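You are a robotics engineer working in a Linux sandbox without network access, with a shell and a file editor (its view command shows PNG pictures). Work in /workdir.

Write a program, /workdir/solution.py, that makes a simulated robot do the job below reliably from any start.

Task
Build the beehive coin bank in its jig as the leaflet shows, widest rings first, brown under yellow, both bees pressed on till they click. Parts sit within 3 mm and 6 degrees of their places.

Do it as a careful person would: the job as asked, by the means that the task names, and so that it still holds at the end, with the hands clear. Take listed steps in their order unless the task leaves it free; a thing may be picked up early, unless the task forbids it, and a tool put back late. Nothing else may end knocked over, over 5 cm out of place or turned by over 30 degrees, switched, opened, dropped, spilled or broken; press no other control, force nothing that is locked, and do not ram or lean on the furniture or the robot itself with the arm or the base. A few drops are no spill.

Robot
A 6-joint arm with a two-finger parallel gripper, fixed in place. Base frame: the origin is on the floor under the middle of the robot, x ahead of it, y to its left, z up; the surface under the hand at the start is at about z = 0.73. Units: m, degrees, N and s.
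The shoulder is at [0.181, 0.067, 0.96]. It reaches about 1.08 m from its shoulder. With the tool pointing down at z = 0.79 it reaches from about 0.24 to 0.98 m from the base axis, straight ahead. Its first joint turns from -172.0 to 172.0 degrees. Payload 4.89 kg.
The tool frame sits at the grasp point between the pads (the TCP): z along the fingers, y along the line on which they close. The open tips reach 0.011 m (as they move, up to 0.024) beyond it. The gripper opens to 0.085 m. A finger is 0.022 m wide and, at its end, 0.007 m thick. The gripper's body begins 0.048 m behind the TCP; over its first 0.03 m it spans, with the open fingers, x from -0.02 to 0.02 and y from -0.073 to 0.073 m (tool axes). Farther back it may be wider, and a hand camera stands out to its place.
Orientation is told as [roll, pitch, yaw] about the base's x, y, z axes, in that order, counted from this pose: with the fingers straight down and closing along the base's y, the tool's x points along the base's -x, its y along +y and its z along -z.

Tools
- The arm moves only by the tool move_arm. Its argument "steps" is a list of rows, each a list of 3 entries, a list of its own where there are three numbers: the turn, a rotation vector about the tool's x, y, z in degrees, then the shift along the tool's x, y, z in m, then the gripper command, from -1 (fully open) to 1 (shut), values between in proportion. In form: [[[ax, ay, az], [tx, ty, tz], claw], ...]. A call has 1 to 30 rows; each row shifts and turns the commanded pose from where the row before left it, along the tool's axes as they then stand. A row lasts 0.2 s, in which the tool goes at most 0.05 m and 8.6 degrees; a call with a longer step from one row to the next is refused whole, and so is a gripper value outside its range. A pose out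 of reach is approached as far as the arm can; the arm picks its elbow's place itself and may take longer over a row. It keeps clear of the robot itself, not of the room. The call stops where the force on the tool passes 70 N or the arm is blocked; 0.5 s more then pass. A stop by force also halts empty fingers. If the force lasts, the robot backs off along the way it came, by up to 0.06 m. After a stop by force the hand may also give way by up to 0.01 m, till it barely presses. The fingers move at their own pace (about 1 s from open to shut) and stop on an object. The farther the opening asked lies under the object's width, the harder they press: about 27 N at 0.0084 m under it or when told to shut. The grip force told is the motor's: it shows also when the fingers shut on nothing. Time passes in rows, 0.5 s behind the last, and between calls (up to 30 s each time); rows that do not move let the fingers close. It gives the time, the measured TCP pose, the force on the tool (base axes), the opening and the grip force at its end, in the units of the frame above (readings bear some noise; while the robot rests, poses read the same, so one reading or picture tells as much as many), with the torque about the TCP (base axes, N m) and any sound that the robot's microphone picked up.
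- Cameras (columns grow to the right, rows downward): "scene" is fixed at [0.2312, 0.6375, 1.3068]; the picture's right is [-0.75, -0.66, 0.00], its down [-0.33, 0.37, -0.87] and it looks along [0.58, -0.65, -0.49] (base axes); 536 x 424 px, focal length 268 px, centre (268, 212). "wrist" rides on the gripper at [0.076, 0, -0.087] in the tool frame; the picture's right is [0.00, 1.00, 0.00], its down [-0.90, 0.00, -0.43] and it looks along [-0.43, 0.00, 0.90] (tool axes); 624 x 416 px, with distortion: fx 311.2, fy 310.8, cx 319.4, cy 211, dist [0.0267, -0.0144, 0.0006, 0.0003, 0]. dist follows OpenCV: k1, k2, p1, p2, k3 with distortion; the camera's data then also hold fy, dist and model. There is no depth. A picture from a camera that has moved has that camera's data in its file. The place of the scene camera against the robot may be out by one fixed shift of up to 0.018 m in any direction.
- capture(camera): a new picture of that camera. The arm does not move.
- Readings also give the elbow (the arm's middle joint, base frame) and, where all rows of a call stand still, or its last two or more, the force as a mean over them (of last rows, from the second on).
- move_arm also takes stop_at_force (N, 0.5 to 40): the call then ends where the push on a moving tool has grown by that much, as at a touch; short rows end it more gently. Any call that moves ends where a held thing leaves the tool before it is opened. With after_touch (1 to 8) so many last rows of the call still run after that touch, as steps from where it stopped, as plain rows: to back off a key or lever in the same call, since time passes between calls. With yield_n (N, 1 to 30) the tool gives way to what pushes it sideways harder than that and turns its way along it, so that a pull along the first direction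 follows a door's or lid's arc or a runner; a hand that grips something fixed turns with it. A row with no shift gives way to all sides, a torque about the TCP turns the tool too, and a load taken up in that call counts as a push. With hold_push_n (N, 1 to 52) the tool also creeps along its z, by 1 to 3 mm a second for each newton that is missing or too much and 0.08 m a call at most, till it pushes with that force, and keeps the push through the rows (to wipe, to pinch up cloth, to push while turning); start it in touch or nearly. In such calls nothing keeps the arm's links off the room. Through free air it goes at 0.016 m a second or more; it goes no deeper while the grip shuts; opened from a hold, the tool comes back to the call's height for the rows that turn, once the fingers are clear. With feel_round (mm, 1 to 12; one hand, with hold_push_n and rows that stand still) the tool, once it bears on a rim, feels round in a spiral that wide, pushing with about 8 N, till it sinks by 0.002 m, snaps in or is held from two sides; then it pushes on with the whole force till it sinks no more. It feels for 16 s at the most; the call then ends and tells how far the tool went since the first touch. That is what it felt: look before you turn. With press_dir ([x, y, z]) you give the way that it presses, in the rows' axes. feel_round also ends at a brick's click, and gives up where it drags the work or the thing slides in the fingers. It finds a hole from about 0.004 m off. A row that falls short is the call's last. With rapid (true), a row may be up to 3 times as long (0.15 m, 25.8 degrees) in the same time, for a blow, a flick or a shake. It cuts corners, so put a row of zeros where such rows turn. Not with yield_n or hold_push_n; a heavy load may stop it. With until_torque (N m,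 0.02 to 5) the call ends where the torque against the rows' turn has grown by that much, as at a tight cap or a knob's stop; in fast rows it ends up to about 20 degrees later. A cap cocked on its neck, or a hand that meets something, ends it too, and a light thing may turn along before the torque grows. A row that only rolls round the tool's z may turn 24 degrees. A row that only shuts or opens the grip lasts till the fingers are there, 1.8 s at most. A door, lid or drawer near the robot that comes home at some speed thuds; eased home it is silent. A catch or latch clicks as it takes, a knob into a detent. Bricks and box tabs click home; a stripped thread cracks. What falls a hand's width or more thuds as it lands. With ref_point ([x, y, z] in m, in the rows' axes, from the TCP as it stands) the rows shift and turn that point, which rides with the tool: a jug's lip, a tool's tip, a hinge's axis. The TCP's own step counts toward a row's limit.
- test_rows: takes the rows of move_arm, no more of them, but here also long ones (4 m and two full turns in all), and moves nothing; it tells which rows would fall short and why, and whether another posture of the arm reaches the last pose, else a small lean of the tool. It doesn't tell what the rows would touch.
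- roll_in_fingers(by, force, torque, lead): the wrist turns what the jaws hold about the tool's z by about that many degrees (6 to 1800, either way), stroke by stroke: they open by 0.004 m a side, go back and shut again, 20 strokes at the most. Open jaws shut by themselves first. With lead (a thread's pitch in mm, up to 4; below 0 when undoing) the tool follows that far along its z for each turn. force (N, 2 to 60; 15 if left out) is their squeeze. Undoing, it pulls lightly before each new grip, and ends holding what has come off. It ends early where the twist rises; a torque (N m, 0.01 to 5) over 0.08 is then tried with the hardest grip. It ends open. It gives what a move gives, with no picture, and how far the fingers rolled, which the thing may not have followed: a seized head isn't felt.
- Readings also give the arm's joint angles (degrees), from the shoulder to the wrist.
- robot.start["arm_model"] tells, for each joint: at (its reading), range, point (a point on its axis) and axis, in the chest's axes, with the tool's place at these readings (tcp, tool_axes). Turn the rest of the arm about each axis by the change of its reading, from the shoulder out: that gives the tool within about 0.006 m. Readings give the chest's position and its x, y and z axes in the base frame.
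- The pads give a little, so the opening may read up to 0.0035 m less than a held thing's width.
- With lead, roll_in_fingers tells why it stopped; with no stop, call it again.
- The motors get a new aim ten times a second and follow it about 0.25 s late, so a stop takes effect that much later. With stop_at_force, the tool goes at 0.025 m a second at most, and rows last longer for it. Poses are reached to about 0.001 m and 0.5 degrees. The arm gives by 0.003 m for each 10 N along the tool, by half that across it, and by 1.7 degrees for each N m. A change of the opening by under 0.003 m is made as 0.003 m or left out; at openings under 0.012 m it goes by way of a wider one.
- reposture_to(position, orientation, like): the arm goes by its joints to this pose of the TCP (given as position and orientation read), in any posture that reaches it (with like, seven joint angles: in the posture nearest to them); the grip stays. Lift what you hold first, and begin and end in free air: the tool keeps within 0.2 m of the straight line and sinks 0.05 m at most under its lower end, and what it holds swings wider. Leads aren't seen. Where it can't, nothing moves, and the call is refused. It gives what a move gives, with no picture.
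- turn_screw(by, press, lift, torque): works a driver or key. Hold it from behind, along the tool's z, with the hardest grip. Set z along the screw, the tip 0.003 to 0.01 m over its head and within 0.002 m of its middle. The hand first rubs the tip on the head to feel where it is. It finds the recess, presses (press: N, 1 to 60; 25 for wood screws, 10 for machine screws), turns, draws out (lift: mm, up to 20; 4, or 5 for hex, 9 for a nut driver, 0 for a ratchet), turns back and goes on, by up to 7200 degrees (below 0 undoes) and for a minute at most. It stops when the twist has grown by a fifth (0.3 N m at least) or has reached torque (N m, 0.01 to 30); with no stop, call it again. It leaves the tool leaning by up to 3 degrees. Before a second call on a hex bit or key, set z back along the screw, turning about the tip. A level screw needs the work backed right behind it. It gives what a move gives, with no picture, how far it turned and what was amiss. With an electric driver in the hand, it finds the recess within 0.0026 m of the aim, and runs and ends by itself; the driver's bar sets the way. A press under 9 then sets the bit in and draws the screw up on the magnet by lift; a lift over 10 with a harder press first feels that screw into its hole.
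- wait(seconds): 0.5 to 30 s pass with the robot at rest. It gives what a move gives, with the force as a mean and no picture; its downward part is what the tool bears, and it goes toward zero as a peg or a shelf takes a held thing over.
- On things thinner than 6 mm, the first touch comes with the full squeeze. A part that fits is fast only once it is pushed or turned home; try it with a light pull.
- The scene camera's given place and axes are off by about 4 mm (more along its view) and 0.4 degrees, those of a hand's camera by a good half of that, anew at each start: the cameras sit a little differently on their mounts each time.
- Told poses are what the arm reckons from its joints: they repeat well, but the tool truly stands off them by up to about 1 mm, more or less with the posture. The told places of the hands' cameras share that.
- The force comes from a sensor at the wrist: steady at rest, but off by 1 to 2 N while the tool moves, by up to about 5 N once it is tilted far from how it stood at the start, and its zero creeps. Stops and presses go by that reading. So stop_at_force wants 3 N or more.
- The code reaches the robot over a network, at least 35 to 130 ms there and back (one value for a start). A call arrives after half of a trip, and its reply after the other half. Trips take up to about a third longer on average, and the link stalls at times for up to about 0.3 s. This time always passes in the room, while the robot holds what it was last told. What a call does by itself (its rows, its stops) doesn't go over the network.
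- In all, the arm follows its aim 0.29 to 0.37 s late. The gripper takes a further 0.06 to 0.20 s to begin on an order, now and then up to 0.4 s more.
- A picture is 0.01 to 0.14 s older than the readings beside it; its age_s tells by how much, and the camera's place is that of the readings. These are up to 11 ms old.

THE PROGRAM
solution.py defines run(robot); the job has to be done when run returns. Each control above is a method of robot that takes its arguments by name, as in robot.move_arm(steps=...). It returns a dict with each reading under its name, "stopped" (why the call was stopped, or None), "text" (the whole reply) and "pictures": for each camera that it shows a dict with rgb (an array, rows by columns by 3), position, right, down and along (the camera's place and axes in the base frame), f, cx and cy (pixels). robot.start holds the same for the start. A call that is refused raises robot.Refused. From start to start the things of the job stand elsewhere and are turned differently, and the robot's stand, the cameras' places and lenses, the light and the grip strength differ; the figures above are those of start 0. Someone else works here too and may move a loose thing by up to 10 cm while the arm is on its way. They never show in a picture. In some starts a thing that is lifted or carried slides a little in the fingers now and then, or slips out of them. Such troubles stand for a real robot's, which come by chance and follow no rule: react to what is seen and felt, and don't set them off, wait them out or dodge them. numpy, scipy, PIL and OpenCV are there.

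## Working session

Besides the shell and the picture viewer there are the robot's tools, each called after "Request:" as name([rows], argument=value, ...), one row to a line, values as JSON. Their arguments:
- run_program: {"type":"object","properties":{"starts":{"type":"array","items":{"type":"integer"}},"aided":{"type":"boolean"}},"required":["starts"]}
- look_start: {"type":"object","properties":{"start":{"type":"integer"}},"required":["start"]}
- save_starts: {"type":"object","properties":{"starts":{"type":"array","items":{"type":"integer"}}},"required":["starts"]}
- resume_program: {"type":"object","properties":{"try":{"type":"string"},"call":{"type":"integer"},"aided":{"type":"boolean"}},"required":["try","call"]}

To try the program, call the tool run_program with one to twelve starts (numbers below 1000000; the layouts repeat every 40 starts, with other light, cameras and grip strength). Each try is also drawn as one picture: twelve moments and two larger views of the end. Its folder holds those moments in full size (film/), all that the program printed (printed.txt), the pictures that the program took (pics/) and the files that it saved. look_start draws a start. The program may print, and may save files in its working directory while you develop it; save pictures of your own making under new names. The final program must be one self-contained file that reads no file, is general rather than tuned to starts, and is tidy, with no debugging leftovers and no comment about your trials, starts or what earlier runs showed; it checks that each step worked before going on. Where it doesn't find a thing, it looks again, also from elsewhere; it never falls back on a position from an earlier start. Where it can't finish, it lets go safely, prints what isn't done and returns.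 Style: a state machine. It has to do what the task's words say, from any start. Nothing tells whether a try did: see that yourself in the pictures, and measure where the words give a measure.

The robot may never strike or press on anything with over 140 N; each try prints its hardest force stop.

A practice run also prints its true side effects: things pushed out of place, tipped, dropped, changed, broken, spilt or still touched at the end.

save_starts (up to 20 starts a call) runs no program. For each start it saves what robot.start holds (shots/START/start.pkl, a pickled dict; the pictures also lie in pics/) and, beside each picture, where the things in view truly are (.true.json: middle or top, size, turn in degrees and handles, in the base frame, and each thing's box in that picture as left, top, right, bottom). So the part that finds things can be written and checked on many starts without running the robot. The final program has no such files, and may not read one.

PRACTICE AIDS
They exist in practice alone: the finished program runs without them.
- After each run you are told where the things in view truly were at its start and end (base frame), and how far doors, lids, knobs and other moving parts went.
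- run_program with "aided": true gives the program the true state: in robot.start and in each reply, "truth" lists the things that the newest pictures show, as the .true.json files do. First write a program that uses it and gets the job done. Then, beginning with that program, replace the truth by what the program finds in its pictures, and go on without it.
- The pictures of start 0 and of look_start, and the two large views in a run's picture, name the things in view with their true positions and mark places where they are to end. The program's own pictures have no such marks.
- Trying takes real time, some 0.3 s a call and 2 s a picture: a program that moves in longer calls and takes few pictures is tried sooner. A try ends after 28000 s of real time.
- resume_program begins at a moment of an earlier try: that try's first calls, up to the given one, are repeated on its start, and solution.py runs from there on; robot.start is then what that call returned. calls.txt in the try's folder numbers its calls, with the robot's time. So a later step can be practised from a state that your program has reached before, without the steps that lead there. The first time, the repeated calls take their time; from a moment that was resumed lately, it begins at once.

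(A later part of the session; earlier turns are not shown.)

View /tmp/a.png

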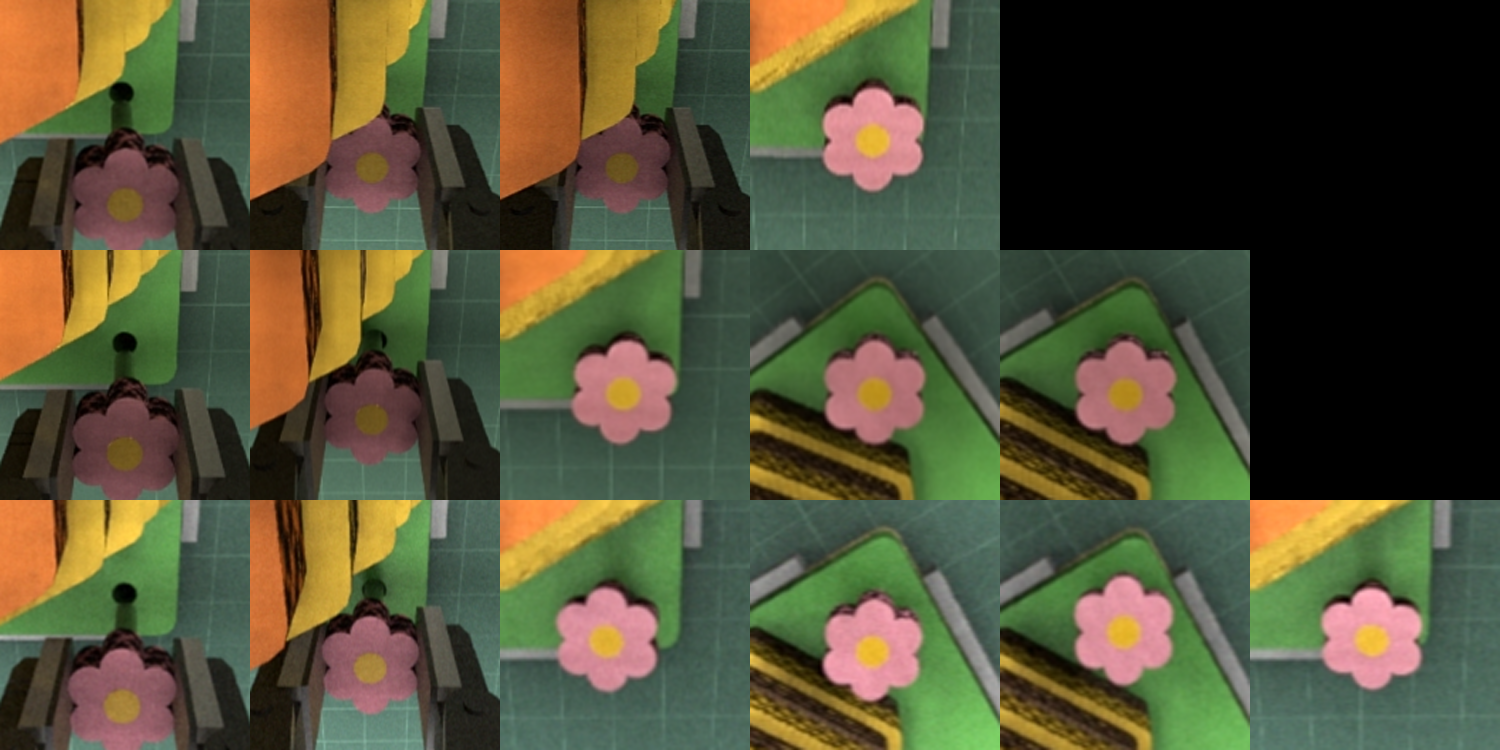

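```bash
cd /workdir && wc -l src/*.py
```

```text
  170 src/10_head.py
  100 src/20_view.py
  140 src/30_shapes.py
  138 src/40_fit.py
  134 src/50_arm.py
  163 src/60_parts.py
  192 src/70_bench.py
  422 src/80_build.py
 1459 total
```

```bash
cd /workdir && cat src/10_head.py src/20_view.py src/30_shapes.py src/40_fit.py
```

```text
"""Builds the beehive coin bank on its plinth, in the order of the leaflet.

The wrist camera is first calibrated on the plinth. A state machine then takes each part through
find, grasp, carry, fit and verify, and goes back to find whenever a check fails.
Poses are 4 x 4 matrices in the base frame; lengths are in metres and angles in degrees.
"""
from copy import copy
from dataclasses import dataclass, field

import cv2
import numpy as np
from scipy.ndimage import gaussian_filter1d, uniform_filter1d
from scipy.optimize import least_squares
from scipy.spatial import cKDTree
from scipy.spatial.transform import Rotation

# The kit. A part's frame has its z along the dowels and its y from one dowel to the other.
TABLE_Z = 0.73
WORK_AREA_MIDDLE, WORK_AREA_HALF = (0.7, 0.0), (0.4, 0.6)
BOARD_HALF, BOARD_HEIGHT = (0.16, 0.35), 0.020
PLINTH_HALF, PLINTH_HEIGHT = (0.055, 0.085), 0.018
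JIG_WALL, JIG_HEIGHT = 0.007, 0.010
DOWEL_Y, DOWEL_RADIUS, DOWEL_TOP = 0.022, 0.004, 0.139
HOLE_RADIUS = 0.00435
CARD = 0.012
RING_RADII, RING_WALL, WINDOW_HALF_WIDTH = (0.0583, 0.0523, 0.0463, 0.0403), 0.0133, 0.01335
ROOF_RADIUS, SLOT_HALF = 0.0343, (0.0158, 0.0018)
BEE_RADIUS, BEE_HEIGHT, BEE_SOCKET = 0.009, 0.026, 0.011
FLOWER_RADIUS, FLOWER_LENGTH = 0.0155, 0.052
FLOWER_HOLE, FLOWER_HOLE_DEPTH = (-0.036, 0.068), 0.012
STAND_HALF, STAND_HEIGHT = 0.012, 0.012
LEAFLET_FOOT, LEAFLET_LEAN, LEAFLET_HALF_WIDTH, LEAFLET_HEIGHT = 0.172, 25, 0.3, 0.27

FINGER_HALF_WIDTH, FULL_OPENING = 0.011, 0.085
LOOK_BACK = 0.06        # the hand looks at a part from this far behind its grasp
ENOUGH_ROOM = 0.006     # between the hand and what stands round it
TWIST_LIMIT, LEAN_LIMIT = 152, 62
MOST_TRIES, MOST_SETBACKS, MOST_SLIDE = 20, 4, 0.014
STEM_OFFSETS = (0, 0.002, -0.002)       # along the camera's view, in which it judges a stem's place worst

UP = np.array([0.0, 0.0, 1.0])
FLAT = (1, 1, 0, 0, 0, 1)       # the freedoms of a thing on a level floor
TOOL_DOWN = np.diag([-1.0, 1.0, -1.0, 1.0])


# ---------------------------------------------------------------- poses

def pose(shift=(0, 0, 0), turn=(0, 0, 0)):
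    """A pose from a shift and a rotation vector."""
    matrix = np.eye(4)
    matrix[:3, :3] = Rotation.from_rotvec(turn, degrees=True).as_matrix()
    matrix[:3, 3] = shift
    return matrix


def spin(angle):
    return pose(turn=(0, 0, angle))


def placed(matrix, position):
    result = matrix.copy()
    result[:3, 3] = position
    return result


def shifted(matrix, shift):
    return placed(matrix, matrix[:3, 3] + shift)


def raised(matrix, rise):
    return shifted(matrix, rise * UP)


def backed(tool, length):
    return tool @ pose(-length * UP)


def at_height(matrix, z):
    return raised(matrix, z - matrix[2, 3])


def inverse(matrix):
    return np.linalg.inv(matrix)


def transform(matrix, points):
    return np.asarray(points) @ matrix[:3, :3].T + matrix[:3, 3]


def nudged(matrix, step):
    """The pose shifted by step[:3] and turned about its own origin by step[3:], in base axes."""
    return placed(pose(turn=step[3:]) @ matrix, matrix[:3, 3] + step[:3])


def turn_between(a, b):
    return Rotation.from_matrix(a[:3, :3].T @ b[:3, :3]).as_rotvec(degrees=True)


def angle_between(a, b):
    return float(np.linalg.norm(turn_between(a, b)))


def distance(a, b):
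    return float(np.linalg.norm(a[:3, 3] - b[:3, 3]))


def tilt(matrix):
    return float(np.degrees(np.arccos(np.clip(matrix[2, 2], -1, 1))))


def heading(matrix):
    return float(np.degrees(np.arctan2(-matrix[0, 1], matrix[1, 1])))


def wrap(angle, period=360):
    return (angle + period / 2) % period - period / 2


def unit(vectors):
    return vectors / (np.linalg.norm(vectors, axis=-1, keepdims=True) + 1e-12)


def tool_pose(position, yaw):
    """The tool pointing straight down."""
    return pose(position, (0, 0, yaw)) @ TOOL_DOWN


def yaw_and_lean(tool):
    """The tool's yaw about the vertical, and the rotation vector by which it leans from straight down."""
    x, y, z, w = Rotation.from_matrix((tool @ TOOL_DOWN)[:3, :3]).as_quat()
    yaw = wrap(2 * np.degrees(np.arctan2(z, w)))
    return yaw, turn_between(spin(yaw), tool @ TOOL_DOWN)


def lean_of(tool):
    return tilt(tool @ TOOL_DOWN)


def levelled(matrix):
    return pose(matrix[:3, 3], (0, 0, heading(matrix)))


# ---------------------------------------------------------------- the shape of the hand

def tip_reach(opening):
    """How far the finger tips stand beyond the TCP."""
    return float(np.sqrt(0.05715 ** 2 - (opening / 2 - 0.0049) ** 2)) - 0.0329


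def finger_boxes(opening):
    """Boxes (low corner, high corner) in the tool frame that cover both fingers and their links."""
    tip, gap = tip_reach(opening), opening / 2
    one = [((-FINGER_HALF_WIDTH, gap, tip - 0.039), (FINGER_HALF_WIDTH, gap + 0.008, tip)),
           ((-0.008, gap, tip - 0.039), (0.008, gap + 0.014, tip - 0.014)),
           ((-0.014, gap, tip - 0.052), (0.014, gap + 0.027, tip - 0.034)),
           ((-0.019, gap - 0.002, tip - 0.075), (0.019, min(gap + 0.043, 0.073), tip - 0.048))]
    other = [((lo[0], -hi[1], lo[2]), (hi[0], -lo[1], hi[2])) for lo, hi in one]
    return np.array(one + other)


BODY_BOXES = np.array([((-0.020, -0.073, -0.090), (0.020, 0.073, -0.048)),
                       ((-0.036, -0.040, -0.150), (0.036, 0.040, -0.072)),
                       ((0.030, -0.024, -0.125), (0.098, 0.024, -0.074)),
                       ((-0.058, -0.022, -0.135), (-0.030, 0.022, -0.085)),
                       ((-0.045, -0.045, -0.300), (0.045, 0.045, -0.150))])


def box_corners(box):
    return np.array([(x, y, z) for x in box[:, 0] for y in box[:, 1] for z in box[:, 2]])


# ---------------------------------------------------------------- pictures

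# Colours in the plane of log(R/G) and log(B/G): hue range, saturation range, least brightness.
COLOURS = {"green": ((-141, -106), (0.58, 9), 30),
           "yellow": ((-102, -68), (0.48, 9), 88),
           "amber": ((-104, -58), (0.46, 9), 40),
           "brown": ((-70, -8), (0.20, 0.80), 42),
           "orange": ((-68, -28), (0.58, 9), 55),
           "stem": ((-141, -100), (0.50, 9), 16),
           "pink": ((-18, 62), (0.12, 9), 62),
           "dusky pink": ((-24, 66), (0.10, 9), 22),
           "blue": ((98, 164), (0.32, 9), 42),
           "dusky blue": ((98, 168), (0.26, 9), 14)}


def ramp(value, middle, width):
    return np.clip((value - middle) / width + 0.5, 0, 1)


def sample(image, pixels):
    """Bilinear values of an image at an array of pixel positions."""
    flat = np.nan_to_num(pixels).reshape(-1, 2).astype(np.float32)
    padded = np.resize(flat, (-(-len(flat) // 512), 512, 2))
    values = cv2.remap(image, padded, None, cv2.INTER_LINEAR)
    return values.reshape(-1, *image.shape[2:])[:len(flat)].reshape(pixels.shape[:-1] + image.shape[2:])


def camera_pose(picture):
    axes = np.array([picture["right"], picture["down"], picture["along"]], float).T
    return pose(picture["position"], Rotation.from_matrix(axes).as_rotvec(degrees=True))


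class View:
    """A picture with its camera. A wrist picture also knows what the fingers hide."""

    def __init__(self, picture, correction=np.eye(4), fingers=()):
        self.picture, self.fingers = picture, fingers
        self.image = np.asarray(picture["rgb"], np.float32)
        self.told = camera_pose(picture)
        self.camera = self.told @ correction
        self.focal = np.array([picture["f"], picture.get("fy", picture["f"])], float)
        self.centre = np.array([picture["cx"], picture["cy"]], float)
        self.lens = np.array(picture.get("dist", np.zeros(5)), float)
        self.maps = {}
        self.clear = np.zeros(self.image.shape[:2], np.float32)
        self.clear[3:-3, 3:-3] = 1
        self.clear = self.without(fingers).clear

    @property
    def eye(self):
        return self.camera[:3, 3]

    def without(self, bodies):
        """The same view, in which no fit looks at the hulls of these sets of points."""
        view = copy(self)
        view.clear = self.clear.copy()
        for points in bodies:
            points = points[(points - self.eye) @ self.camera[:3, 2] > 0.005]
            if len(points):
                hull = cv2.convexHull(np.round(self.project(points)).astype(np.int32))
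                cv2.fillConvexPoly(view.clear, hull, 0)
                cv2.polylines(view.clear, [hull], True, 0, 3)
        return view

    def project(self, points):
        local = (points - self.eye) @ self.camera[:3, :3]
        depth = np.maximum(local[..., 2], 1e-3)
        x, y = np.clip(local[..., 0] / depth, -1.6, 1.6), np.clip(local[..., 1] / depth, -1.3, 1.3)
        k1, k2, p1, p2, k3 = self.lens
        r2 = x * x + y * y
        gain = 1 + r2 * (k1 + r2 * (k2 + r2 * k3))
        bent = np.stack([x * gain + 2 * p1 * x * y + p2 * (r2 + 2 * x * x),
                         y * gain + p1 * (r2 + 2 * y * y) + 2 * p2 * x * y], -1)
        return bent * self.focal + self.centre

    def pixels_per_metre(self, point):
        return self.focal[0] / max(np.linalg.norm(point - self.eye), 0.02)

    def colour(self, name, blur=0):
        """How much each pixel is of the named colour, from 0 to 1."""
        if (name, blur) not in self.maps:
            self.maps[name, blur] = (cv2.GaussianBlur(self.colour(name), (0, 0), blur) if blur
                                     else self.classify(name).astype(np.float32))
        return self.maps[name, blur]

    def classify(self, name):
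        smooth = cv2.GaussianBlur(self.image, (0, 0), 0.7)
        logs = np.log(smooth + 3)
        a, b = logs[..., 0] - logs[..., 1], logs[..., 2] - logs[..., 1]
        brightness, saturation = smooth.max(2), np.hypot(a, b)
        if name == "black":
            return ramp(-brightness, -88, 40) * ramp(a, -0.18, 0.14) * ramp(-saturation, -0.6, 0.3)
        if name == "pale":
            return ramp(smooth.min(2), 70, 40) * ramp(a, -0.14, 0.12) * ramp(b, -0.45, 0.2)
        hues, saturations, least = COLOURS[name]
        hue = np.degrees(np.arctan2(b, a))
        return (ramp(hue, hues[0], 8) * ramp(-hue, -hues[1], 8) * ramp(saturation, saturations[0], 0.12)
                * ramp(-saturation, -saturations[1], 0.12) * ramp(brightness, least, 0.45 * least))



# ---------------------------------------------------------------- what the parts look like

@dataclass
class Shape:
    """A part's looks and bulk in its own frame, whose origin is the middle of its underside."""
    colour: str
    height: float
    solid: np.ndarray                              # points on its surface
    marks: list                                    # (colour, points, normals, weight) on its surface
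    rim: tuple = None                              # (points, outward normals) round its top face
    balls: list = field(default_factory=list)      # (centre, radius) of what hides its own marks
    rests: list = field(default_factory=list)      # the poses in which it rests on a floor at z = 0
    halo: list = field(default_factory=list)       # marks just off its surface, which count at its outline

    @property
    def middle(self):
        return self.height / 2 * UP


def circle(count):
    angles = np.arange(count) * 2 * np.pi / count
    return np.c_[np.cos(angles), np.sin(angles), np.zeros(count)]


def round_rim(centre, radius, outward=1, count=12):
    return np.array([*centre, 0]) + radius * circle(count), outward * circle(count)


def straight_rim(corners, trim, outward=1):
    """Points along a polygon that is listed counter-clockwise, short of its corners."""
    corners = np.c_[corners, np.zeros(len(corners))]
    points, normals = [], []
    for start, end in zip(corners, np.roll(corners, -1, axis=0)):
        length, along = np.linalg.norm(end - start), unit(end - start)
        for step in np.linspace(trim, length - trim, int(length / 0.004)) if length > 3 * trim + 0.004 else []:
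            points.append(start + step * along)
            normals.append(outward * np.cross(along, UP))
    return np.array(points), np.array(normals)


def rectangle(half_x, half_y):
    return np.array([(half_x, half_y), (-half_x, half_y), (-half_x, -half_y), (half_x, -half_y)])


def hexagon(radius):
    return radius * circle(6)[:, [1, 0]][::-1]


def joined(rims, z):
    return np.vstack([rim[0] for rim in rims]) + z * UP, np.vstack([rim[1] for rim in rims])


def upward(points):
    return np.tile(UP, (len(points), 1))


def column(centre, radius, low, high):
    heights = np.linspace(low, high, 2 + int((high - low) / 0.005))
    return np.vstack([np.array([*centre, z]) + radius * circle(12) for z in heights])


def prism(corners, height):
    outline = straight_rim(corners, 0)[0]
    return np.vstack([outline + z * UP for z in (0, height / 2, height)]
                     + [outline[::2] * scale + height * UP for scale in np.arange(0.1, 1, 0.15)])


def tipped(middle, height, angle):
    """A part tipped from upright by this angle, with its middle at this height."""
    return pose(height * UP, (0, angle, 0)) @ pose(-middle * UP)


def apothem(radius):
    return radius * np.cos(np.pi / 6)


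def plate_shape(colour, radius, window):
    """Its colour shows inside its rim, and not outside, except on the walls that face the eye."""
    holes = [round_rim((0, side * DOWEL_Y), HOLE_RADIUS, -1) for side in (-1, 1)]
    foot, outward = straight_rim(hexagon(radius), 0.005)
    rim = points, normals = joined([(foot, outward), straight_rim(rectangle(*window), 0.002, -1), *holes], CARD)
    marks = [(colour, (points - 0.0025 * normals)[::3], upward(points)[::3], 1.0),
             (colour, (points + 0.003 * normals)[1::3], unit(UP - 0.7 * normals)[1::3], -1.0),
             (colour, (foot + 0.003 * outward)[::4], outward[::4], -0.6)]
    rests = [np.eye(4)] + [tipped(CARD / 2, apothem(radius) * np.sin(np.radians(angle)) + 0.003, -angle) @ spin(roll)
                           for angle in (40, 70) for roll in (0, 60, 120)]
    return Shape(colour, CARD, prism(hexagon(radius), CARD), marks, rim, rests=rests)


def plinth_shape():
    corners = rectangle(*PLINTH_HALF)
    holes = [round_rim((FLOWER_HOLE[0], side * FLOWER_HOLE[1]), HOLE_RADIUS, -1) for side in (-1, 1)]
    points, normals = joined([straight_rim(corners, 0.009)], PLINTH_HEIGHT)
    margins = np.resize([0.004, 0.016, 0.010], len(points))[:, None] * normals
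    marks = [("green", (points - margins)[::2], upward(points)[::2], 1.0),
             ("green", (points + margins)[1::2], upward(points)[1::2], -1.0)]
    rim = joined([straight_rim(corners, 0.009), *holes], PLINTH_HEIGHT)
    return Shape("green", PLINTH_HEIGHT, prism(corners, PLINTH_HEIGHT), marks, rim, rests=[np.eye(4)])


def bee_shape():
    around, head, head_radius = circle(16), np.array([0, 0, BEE_HEIGHT - 0.008]), 0.008

    def bands(*heights):
        return np.vstack([BEE_RADIUS * around + z * UP for z in heights]), np.tile(around, (len(heights), 1))

    shoulder = (BEE_RADIUS - 0.001) * around + 0.014 * UP
    crown = unit(np.vstack([around + lift * UP for lift in (0, 0.6, 1.8)]))
    wings = np.array([(0, side * y, z) for side in (-1, 1) for y, z in ((0.009, 0.0245), (0.0115, 0.024), (0.012, 0.021))])
    marks = [("amber", *bands(0.001, 0.0068, 0.0125), 0.9), ("black", *bands(0.0039, 0.0097), 0.5),
             ("amber", shoulder, upward(shoulder), 0.4), ("black", head + head_radius * crown, crown, 0.5),
             ("amber", head + head_radius * crown, crown, -0.8), ("pale", wings, np.zeros_like(wings), 0.12)]
    balls = [(head, head_radius - 0.0005), (0.007 * UP, 0.0065)]
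    rests = [np.eye(4)] + [tipped(BEE_HEIGHT / 2, BEE_RADIUS, 90) @ spin(roll) for roll in (0, 45, 90, 135)]
    return Shape("amber", BEE_HEIGHT, column((0, 0), BEE_RADIUS, 0, BEE_HEIGHT), marks, None, balls, rests)


def flower_shape(colour):
    petals, top, under = 0.0098 * circle(6)[:, [1, 0, 2]], FLOWER_LENGTH * UP, (FLOWER_LENGTH - CARD) * UP
    outward = np.vstack([transform(spin(angle), unit(petals)) for angle in (0, -56, 56, -28, 28)])
    outline, dusky = np.tile(petals, (5, 1)) + 0.0063 * outward, f"dusky {colour}"
    face, heart = np.vstack([petals, (outline - 0.002 * outward)[:18]]), 0.003 * circle(6) + top
    sides = np.vstack([(outline - 0.001 * outward)[:18] + level for level in (top - 0.002 * UP, under + 0.002 * UP)])
    stem = np.linspace(0.001, 0.038, 9)[:, None] * UP
    marks = [(dusky, face + top, upward(face), 0.6), ("amber", heart, upward(heart), 0.25),
             (dusky, face + under, -upward(face), 0.6), ("amber", face + under, -upward(face), -0.8),
             (dusky, sides, np.tile(outward[:18], (2, 1)), 0.8), ("stem", stem, np.zeros_like(stem), 0.4)]
    edge, slope = joined([(outline[:18] + (top if lift > 0 else under), unit(outward[:18] + lift * UP))
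                          for lift in (-9, -1.5, -0.55, -0.1, 0.1, 0.55, 1.5, 9)], 0)
    around, axis = np.tile(circle(12), (3, 1)), np.repeat(stem[1::3], 12, axis=0)
    tip = unit(around[:12] - 2 * UP)
    halo = [(dusky, edge + 0.002 * slope, slope, -3.0), ("stem", 0.0025 * tip, tip, -0.3),
            ("stem", axis + 0.0032 * around, around, 0.8), ("stem", axis + 0.0062 * around, around, -1.2)]
    balls = [(centre + (top + under) / 2, 0.0059) for centre in (*petals, 0 * UP)]
    solid = np.vstack([column((0, 0), FLOWER_RADIUS, FLOWER_LENGTH - CARD, FLOWER_LENGTH),
                       column((0, 0), DOWEL_RADIUS, 0, FLOWER_LENGTH)])
    rests = [np.eye(4), tipped(FLOWER_LENGTH / 2, 0.0100, 75), tipped(FLOWER_LENGTH / 2, FLOWER_LENGTH / 2, 180)]
    return Shape(colour, FLOWER_LENGTH, solid, marks, (outline + top, outward), balls, rests, halo)


# ---------------------------------------------------------------- fitting shapes to pictures

def moved_points(poses, points):
    return np.swapaxes(poses[:, :3, :3] @ points.T, 1, 2) + poses[:, None, :3, 3]


def exposure(shape, eyes, points, normals, in_halo):
    """How well each mark shows to each eye, from 0 to 1: turned to it, or in the halo, grazed by its ray."""
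    rays = unit(eyes[:, None] - points)
    facing = (rays * normals).sum(-1)
    shown = ramp(-abs(facing), -0.25, 0.5) if in_halo else np.where(normals.any(axis=1), ramp(facing, 0.25, 0.3), 1.0)
    for centre, radius in shape.balls:
        along = (rays * (centre - points)).sum(-1)
        misses = ((centre - points) ** 2).sum(-1) - along ** 2 > radius ** 2
        shown = shown * (misses if in_halo else misses | (along < 0))
    return shown


def likeness(shape, poses, views, blur):
    """For each pose, how far the pictures agree with the shape, up to 1. Its main colour has to show."""
    gain, seen, main = np.zeros((3, len(poses)))
    for view in views:
        sigma = 2 ** round(np.log2(np.clip(blur * view.pixels_per_metre(poses[0, :3, 3]), 0.5, 8)))
        eyes = ((view.eye - poses[:, :3, 3])[:, None] @ poses[:, :3, :3])[:, 0]
        for index, (colour, points, normals, weight) in enumerate(shape.marks + shape.halo):
            pixels = view.project(moved_points(poses, points))
            shown = sample(view.clear, pixels) * exposure(shape, eyes, points, normals, index >= len(shape.marks))
            agreed = weight * (shown * sample(view.colour(colour, sigma), pixels)).mean(1)
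            gain += agreed
            main += np.maximum(agreed, 0) * (colour == shape.marks[0][0])
            seen += max(weight, 0) * shown.mean(1)
    return gain / (seen + 0.1) * np.minimum(main / 0.12, 1)


def anneal(shape, start, views, spread, axes=np.eye(3), blur=0.004, rounds=12, count=120):
    """The likeliest pose near start. spread: shifts along and turns about these axes (0 holds one fixed)."""
    generator, spread = np.random.default_rng(0), np.array(spread, float)
    pivot, mean, scatter = transform(start, shape.middle), np.zeros(6), np.eye(6)
    for blur in np.geomspace(blur, 0.0005, rounds):
        draws = np.vstack([mean, mean + generator.standard_normal((count, 6)) @ np.linalg.cholesky(scatter).T])
        steps = draws * spread
        turns = Rotation.from_rotvec(steps[:, 3:] @ axes.T, degrees=True).as_matrix()
        poses = np.tile(start, (len(draws), 1, 1))
        poses[:, :3, :3] = turns @ start[:3, :3]
        poses[:, :3, 3] = pivot + steps[:, :3] @ axes.T + turns @ (start[:3, 3] - pivot)
        scores = likeness(shape, poses, views, blur)
        best = np.argsort(0.004 * (draws ** 2).sum(1) - scores)[:count // 7]
        offsets = draws[best] - mean
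        mean = draws[best].mean(0)
        scatter = 0.25 * scatter + 0.75 * offsets.T @ offsets / len(best) + 1e-5 * np.eye(6)
    return poses[best[0]], float(scores[best[0]])


def guesses(shape, views, rests, floor, low, high, count):
    """The best few distinct poses on a patch of a floor, among the places where the shape's colour shows."""
    size = float(np.linalg.norm(shape.solid[:, :2], axis=1).max())
    step = float(np.clip(size / 7, 0.003, 0.008))
    grid = transform(floor, np.mgrid[low[0]:high[0] + step:step, low[1]:high[1] + step:step, :1][..., 0].T)
    colour, coloured_points = shape.marks[0][:2]
    poses = []
    for rest in rests:
        points, coloured = transform(rest, coloured_points), np.zeros(grid.shape[:2], np.float32)
        for view in views:
            pixels = view.project(grid + points[:, 2].mean() * UP)
            coloured = np.maximum(coloured, sample(view.colour(colour, 1), pixels) * sample(view.clear, pixels))
        window = 2 * int(np.linalg.norm(points[:, :2], axis=1).max() / step) + 1
        places = grid[cv2.dilate(coloured, np.ones((window, window), np.uint8)) > 0.4]
        yaws = np.arange(0, 360, 20 if size > 0.02 else 12) if 1 < tilt(rest) < 179 else np.arange(-90, 90, 12 if size > 0.02 else 45)
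        for yaw in yaws:
            batch = np.tile(spin(yaw) @ rest, (len(places), 1, 1))
            batch[:, :3, 3] += places
            poses.append(batch)
    poses = np.vstack(poses)
    if not len(poses):
        return []
    scores = np.concatenate([likeness(shape, poses[i:i + 2000], views, 0.7 * step) for i in range(0, len(poses), 2000)])
    chosen = []
    while len(chosen) < count and scores.max() > 0.15:
        chosen.append(poses[scores.argmax()])
        near = np.linalg.norm(poses[:, :3, 3] - chosen[-1][:3, 3], axis=1) < size / 2
        alike = np.einsum("nij,ij->n", poses[:, :3, :3], chosen[-1][:3, :3]) > 2.4
        scores[near & alike] = -1
    return chosen


def find_edges(shape, where, view, reach):
    """Looks across the rim for the end of the shape's colour.

    Returns the rim points that show such an edge, its pixels and normals, and how many points are in view.
    """
    points, normals = transform(where, shape.rim[0]), shape.rim[1] @ where[:3, :3].T
    pixels = view.project(points)
    along = unit(view.project(points + 1e-4 * np.cross(where[:3, 2], normals)) - pixels)
    across = along[:, ::-1] * [1, -1]
    across *= np.sign((across * (view.project(points + 1e-4 * normals) - pixels)).sum(1))[:, None]
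    span = float(np.clip(reach * view.pixels_per_metre(where[:3, 3]), 2, 20))
    offsets = np.arange(-span - 4, span + 4.01, 0.5)
    line = pixels[:, None] + offsets[:, None] * across[:, None]
    profile = sum(sample(view.image, line + side * along[:, None]) for side in (-0.8, 0, 0.8)) / 3
    slope = np.linalg.norm(gaussian_filter1d(profile, 1.3, axis=1, order=1), axis=2)
    colour = uniform_filter1d(sample(view.colour(shape.colour), line), 4, axis=1)
    drop = np.roll(colour, 5, axis=1) * (1.15 - np.roll(colour, -5, axis=1))
    peaks = (slope >= np.roll(slope, 1, axis=1)) & (slope >= np.roll(slope, -1, axis=1)) & (abs(offsets) <= span)
    merit = peaks * (slope > 1.2) * np.sqrt(slope) * drop * np.exp(-0.5 * (offsets / span) ** 2)
    rows, index = np.arange(len(points)), np.clip(merit.argmax(1), 1, len(offsets) - 2)
    before, peak, after = (slope[rows, index + k] for k in (-1, 0, 1))
    offset = offsets[index] + 0.25 * (before - after) / np.minimum(before - 2 * peak + after, -1e-6)
    edges = pixels + offset[:, None] * across
    in_view = sample(view.clear, pixels) > 0.99
    found = in_view & (merit[rows, index] > 0.45) & (sample(view.clear, edges) > 0.99)
    return shape.rim[0][found], edges[found], across[found], int(in_view.sum())


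def misfit(where, view, edges):
    points, pixels, across, _ = edges
    return ((view.project(transform(where, points)) - pixels) * across).sum(1)


def polish(shape, start, views, free=(1, 1, 1, 1, 1, 1), reaches=(0.004, 0.002, 0.001)):
    """Fits the rim to the edges. Returns the pose, and the share and number of rim points that lie on one."""
    scale, where = np.array([0.001, 0.001, 0.001, 1, 1, 1]) * free, start
    for reach in reaches:
        edges = [find_edges(shape, where, view, reach) for view in views]

        def residuals(step):
            trial = nudged(where, step * scale)
            return np.concatenate([misfit(trial, view, e) for view, e in zip(views, edges)] + [0.1 * step])

        fit = least_squares(residuals, np.zeros(6), loss="cauchy", f_scale=max(0.4, 400 * reach), max_nfev=12)
        where = nudged(where, fit.x * scale)
    hits = int((abs(fit.fun[:-6]) < 0.9).sum())
    return where, hits / max(sum(e[3] for e in edges), 1), hits


def best_polish(shape, starts, views):
    return max((polish(shape, start, views) for start in starts), key=lambda fit: fit[1] * fit[2])
```

```bash
cd /workdir && cat src/50_arm.py src/60_parts.py
```

```text
# ---------------------------------------------------------------- the arm

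class Reach:
    """How far the arm stretches for a pose of the tool, from the arm's own model."""

    def __init__(self, start):
        model = start["arm_model"]
        points, axes = np.array(model["point"]), np.array(model["axis"])
        self.base = points[0] + start["chest position"]
        self.aside = (points[5] - points[0]) @ axes[1]
        self.length = sum(np.linalg.norm(np.cross(points[b] - points[a], axes[1])) for a, b in ((1, 3), (3, 4)))
        self.wrist = abs((points[6] - points[5]) @ axes[5])
        self.hand = float(np.linalg.norm(np.cross(model["tcp"] - points[5], axes[5])))

    def bearing(self, tool):
        """The angle of the arm's first joint."""
        x, y, _ = tool[:3, 3] - self.hand * tool[:3, 2] - self.base
        return float(np.degrees(np.arctan2(y, x) - np.arcsin(min(self.aside / np.hypot(x, y), 1))))

    def joints(self, tool):
        """The three joints of the wrist, from the hand to the forearm."""
        last, normal = tool[:3, 3] - self.hand * tool[:3, 2], spin(self.bearing(tool))[:3, 1]
        middle = last - self.wrist * unit(np.cross(tool[:3, 2], normal))
        return np.array([last, middle, middle - self.aside * normal])

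    def spare_angle(self, tool):
        """How much farther the tool may twist and lean."""
        yaw = yaw_and_lean(tool)[0]
        return min(TWIST_LIMIT - max(abs(yaw), abs(yaw - self.bearing(tool))), LEAN_LIMIT - lean_of(tool))

    def allows(self, tool):
        return 0.25 < np.linalg.norm(self.joints(tool)[2] - self.base) < self.length - 0.004

    def limit(self, tool, way):
        """The first pose in reach from this one along a direction."""
        for _ in range(60):
            if self.allows(tool):
                break
            tool = shifted(tool, 0.004 * unit(way))
        return tool


class Arm:
    """Moves the tool to poses, and keeps the last readings and the pose that is commanded."""

    def __init__(self, robot):
        self.robot, self.reply = robot, robot.start
        self.reach = Reach(robot.start)
        self.aim = self.pose
        self.claw = -1.0
        self.correction = np.eye(4)
        self.clicks = 0

    @property
    def pose(self):
        turn = Rotation.from_euler("xyz", self.reply["orientation"], degrees=True).as_rotvec(degrees=True)
        return pose(self.reply["position"], turn) @ TOOL_DOWN

    @property
    def width(self):
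        return self.reply["gripper_width"]

    @property
    def lost_hold(self):
        return "left the tool" in (self.reply.get("stopped") or "")

    def send(self, rows, **options):
        """Runs the rows. Returns whether they ran to their end."""
        self.reply = self.robot.move_arm(steps=rows, **options)
        self.clicks += any(sound in str(self.reply.get("heard")) for sound in ("snap", "click"))
        if self.reply["stopped"] or "out of reach" in self.reply["text"]:
            self.aim = self.pose
            return False
        return True

    def still(self, count):
        return [[[0, 0, 0], [0, 0, 0], self.claw]] * count

    def path(self, start, goal, step):
        """Poses along a straight line. The yaw never passes 180 degrees, where the wrist ends."""
        (yaw0, lean0), (yaw1, lean1) = yaw_and_lean(start), yaw_and_lean(goal)
        count = max(distance(start, goal) / step, (abs(yaw1 - yaw0) + np.linalg.norm(lean1 - lean0)) / 8, 1)
        return [pose(start[:3, 3] + t * (goal[:3, 3] - start[:3, 3]), (0, 0, yaw0 + t * (yaw1 - yaw0)))
                @ pose(turn=lean0 + t * (lean1 - lean0)) @ TOOL_DOWN
                for t in np.linspace(0, 1, int(np.ceil(count)) + 1)[1:]]

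    def move(self, *goals, step=0.045, **options):
        """Goes through the goals and comes to rest. Returns whether it got there without a stop."""
        poses = [self.aim]
        for goal in goals:
            if distance(poses[-1], goal) > 1e-4 or angle_between(poses[-1], goal) > 0.05:
                poses += self.path(poses[-1], goal, step) + ([] if options else [goal])
        for first in range(0, len(poses) - 1, 30):
            leg = poses[first:first + 31]
            rows = [[turn_between(a, b).tolist(), (inverse(a) @ b)[:3, 3].tolist(), self.claw]
                    for a, b in zip(leg, leg[1:])]
            if not self.send(rows, **options):
                if "row's line" in self.reply["text"] and len(goals) == 1:
                    way = unit((goals[0] - poses[0])[:3, 3])
                    self.aim = shifted(poses[0], way * ((self.pose - poses[0])[:3, 3] @ way))
                return False
        miss = inverse(poses[-1]) @ self.pose
        self.aim = poses[-1] @ pose(0.4 * miss[:3, 3], 0.4 * turn_between(np.eye(4), miss))
        return True

    def move_over(self, goal, z):
        """Goes up to the height z, across and down, drawn in where the arm is too short for that."""
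        first, last = at_height(self.aim, max(z, self.aim[2, 3])), at_height(goal, max(z, goal[2, 3]))
        inward = [(self.reach.base - corner[:3, 3]) * [1, 1, 0] for corner in (first, last)]
        return self.move(self.reach.limit(first, -UP), self.reach.limit(first, inward[0]),
                         self.reach.limit(last, inward[1]), self.reach.limit(last, -UP), goal)

    def touch(self, goal, force):
        """Goes straight and slowly to the goal. Returns whether it met something on the way."""
        return not self.move(goal, step=0.005, stop_at_force=force)

    def push_down(self, force, **options):
        self.send(self.still(8), hold_push_n=force, press_dir=(self.aim[:3, :3].T @ -UP).tolist(), **options)
        self.aim = self.pose

    def grip(self, opening):
        self.claw = float(np.clip(1 - 2 * opening / FULL_OPENING, -1, 1))
        if not self.send(self.still(1)):
            self.send(self.still(1))

    def look(self):
        picture = self.robot.capture(camera="wrist")["pictures"]["wrist"]
        fingers = [transform(self.pose, box_corners(box)) for box in finger_boxes(self.width)]
        return View(picture, self.correction, fingers)

    def look_from_the_side(self):
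        return View(self.robot.capture(camera="scene")["pictures"]["scene"])


# ---------------------------------------------------------------- the parts and their order

@dataclass(eq=False)
class Grasp:
    tool: np.ndarray            # the tool's pose in the part's frame
    width: float                # of the part between the pads
    opening: float              # of the fingers as they come
    failures: int = 0


@dataclass(eq=False)
class Way:
    """Grasps with which a part is brought to its seat or, where rests are given, laid down in one of them."""
    grasps: list
    detour: float = 0           # the room for the hand that it must gain to be worth its trouble
    rests: list = None
    edge_on: bool = False       # the hand's camera cannot make the part out from these grasps


@dataclass(eq=False)
class Part:
    name: str
    kind: str
    shape: Shape
    seat: np.ndarray            # where it is to end, in the plinth's frame
    entry: float                # how far above its seat it meets its dowel or hole
    ways: list
    pinches: tuple              # how far under its width the fingers are told to close, until they grip firmly
    push: float                 # the force at which it is no longer lowered
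    symmetry: int = 180         # the least turn about its z that leaves it the same
    pose: np.ndarray = None     # where it was last seen
    ruled_out: list = field(default_factory=list)
    fitted: bool = False
    clicked: bool = False
    tries: int = 0

    @property
    def solid(self):
        return transform(self.pose, self.shape.solid)

    @property
    def hover(self):
        return self.entry + 0.012

    def see_at(self, where):
        """Takes a new pose, of its alike turns the one nearest to the last."""
        last = where if self.pose is None else self.pose
        self.pose = min((where @ spin(turn) for turn in range(0, 360, self.symmetry)),
                        key=lambda turned: angle_between(turned, last))


def grasp_at(point, depth, width, roll, slant=0, then=np.eye(4), play=0.016):
    """The pads meet the point at this depth behind their tips.

    The tool is rolled about the part's z, slanted from it about the line on which the fingers close,
    and then moved in its own frame.
    """
    tool = pose(point, (0, 0, roll)) @ pose(turn=(0, slant, 0)) @ TOOL_DOWN @ then
    return Grasp(backed(tool, tip_reach(width) - depth), width, min(width + play, FULL_OPENING))


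def any_way_round(rest):
    return [spin(turn) @ rest for turn in range(0, 360, 90)]


def plate(name, shape, radius, level, ways):
    """A small plate may be taken across its flats. One that leans is taken by its faces and let down at a slant."""
    width = 2 * apothem(radius)
    flats = [grasp_at(CARD / 2 * UP, 0.0045, width, roll) for roll in (90, -90, 30, -30, 150, -150)
             if width < FULL_OPENING - 0.01]
    faces = [grasp_at(transform(spin(roll), (radius - 0.019, 0, CARD / 2)), 0, CARD, roll + skew, 90, spin(twist), play)
             for play in (0.016, 0.008) for skew in (0, 30, -30) for roll in range(0, 360, 30) for twist in (90, -90)]
    ways = ways + [Way(flats, 0.005), Way(faces, 0.015, any_way_round(shape.rests[1]), edge_on=True)]
    z = PLINTH_HEIGHT + level * CARD
    return Part(name, "plate", shape, pose(z * UP), DOWEL_TOP - z, ways, pinches=(0.0027, 0.009), push=6)


def ring(name, colour, radius, level):
    """It is taken by a wall of its window; where a dowel is in the way, at a slant with the fingers' corners."""
    shape = plate_shape(colour, radius, (apothem(radius) - RING_WALL, WINDOW_HALF_WIDTH))
    walls = [(side * (apothem(radius) - RING_WALL / 2), roll, play)
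             for play in (0.016, 0.007) for side in (-1, 1) for roll in (90, -90)]
    upright = [grasp_at((x, 0, CARD / 2), 0.0045, RING_WALL, roll, play=play) for x, roll, play in walls]
    slanted = [grasp_at((x, 0, 0.0015), 0, RING_WALL, roll, side * 45, pose((side * FINGER_HALF_WIDTH, 0, 0)), play)
               for x, roll, play in walls for side in (-1, 1)]
    return plate(name, shape, radius, level, [Way(upright), Way(slanted, 0.010, shape.rests[:1])])


def roof(level):
    return plate("roof", plate_shape("orange", ROOF_RADIUS, SLOT_HALF), ROOF_RADIUS, level, [])


def bee(name, side):
    """One that lies is first turned to point outward, and then stood up. By a wall, it is taken by its ends."""
    def grasps(z, depth, rolls, slants):
        return [grasp_at(z * UP, depth, 2 * BEE_RADIUS, roll, slant) for roll in rolls for slant in slants]

    shape, flats = bee_shape(), range(0, 360, 45)
    ends = [grasp_at(shape.middle, 0.005, BEE_HEIGHT, roll, 90, spin(twist) @ pose((aside, 0, 0)), 0.012)
            for aside in (0, 0.005, -0.005) for roll in np.arange(0, 360, 22.5) for twist in (90, -90)]
    ways = [Way(grasps(0.007, 0.004, (90, -90, 45, -45, 135, -135), (0,))),
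            Way(grasps(0.014, 0.005, flats, (45, -45)), 0.012, shape.rests[:1]),
            Way(grasps(0.010, 0.007, flats, (90, -90)), 0.02, shape.rests[1:2]),
            Way(ends, 0.03, any_way_round(shape.rests[1]))]
    return Part(name, "bee", shape, pose((0, side * DOWEL_Y, DOWEL_TOP - BEE_SOCKET)), BEE_SOCKET, ways,
                pinches=(0.009, 0.018), push=25)


def flower(colour, side):
    """The head is soft, and a pinch of more than a millimetre may crush it. One on its head is first laid flat."""
    def grasps(rolls, slants, depth=0.010, play=0.016):
        return [grasp_at((FLOWER_LENGTH - CARD / 2) * UP, depth, 2 * apothem(FLOWER_RADIUS) if roll % 60 else 0.0302,
                         roll, slant, play=play) for roll in rolls for slant in slants]

    shape, flats, corners = flower_shape(colour), range(30, 360, 60), range(0, 360, 60)
    lying, on_its_head = shape.rests[1:]
    across = [grasp for play in (0.016, 0.008)
              for grasp in grasps(range(0, 360, 30), (75, -75, 45, 105, -105, -45), 0.010, play)]
    stem = [grasp_at(z * UP, 0.005, 2 * DOWEL_RADIUS, roll, slant, play=0.012)
            for z in (0.022, 0.012) for roll in range(0, 360, 30) for slant in (75, -75, 105, -105, 45, -45)]
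    ways = [Way(grasps(flats, (0,)) + grasps(flats, (0,), 0.006, 0.008)), Way(grasps(corners, (-25,), 0.006), 0.02),
            Way(across, 0.03, [lying]),
            Way(grasps(flats, (145,), 0.002), 0.03, any_way_round(tipped(FLOWER_LENGTH / 2, FLOWER_RADIUS, 88))),
            Way(grasps(range(0, 360, 30), (180, 160, -160), 0.003, 0.010), 0.04, [on_its_head]),
            Way(stem, 0.04, any_way_round(lying))]
    seat = pose((FLOWER_HOLE[0], side * FLOWER_HOLE[1], PLINTH_HEIGHT - FLOWER_HOLE_DEPTH))
    return Part(f"{colour} flower", "flower", shape, seat, FLOWER_HOLE_DEPTH, ways,
                pinches=(0.0009,), push=3, symmetry=60)


def parts_in_order():
    parts = []
    for size, radius in zip(("widest", "wide", "narrow", "narrowest"), RING_RADII):
        for colour in ("brown", "yellow"):
            parts.append(ring(f"{size} {colour} ring", colour, radius, len(parts)))
    return parts + [roof(len(parts)), bee("right bee", -1), bee("left bee", 1), flower("pink", 1), flower("blue", -1)]


def offset_from(part, where, target):
    """How far a pose of the part is from a target: sideways, upward, in tilt and in heading."""
    local = inverse(target) @ where
    x, y, z = transform(local, part.shape.middle) - part.shape.middle
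    return float(np.hypot(x, y)), float(z), tilt(local), abs(wrap(heading(local), part.symmetry))


def is_near(part, where, target, length, angle):
    aside, up, lean, turn = offset_from(part, where, target)
    return max(aside, abs(up)) < length and max(lean, turn) < angle


def clearance(tool, opening, obstacles):
    """The least gap between the hand at this pose and the obstacle points; below zero they collide."""
    local = transform(inverse(tool), obstacles)
    local = local[np.linalg.norm(local - [0, 0, -0.1], axis=1) < 0.22]
    boxes = np.vstack([finger_boxes(opening), BODY_BOXES])
    gaps = np.maximum(boxes[:, :1] - local, local - boxes[:, 1:]).max(axis=2)
    return float(gaps.min(initial=0.05))


def hand_points(tool, opening):
    return transform(tool, np.vstack([box_corners(box) for box in (*finger_boxes(opening), *BODY_BOXES)]))
```

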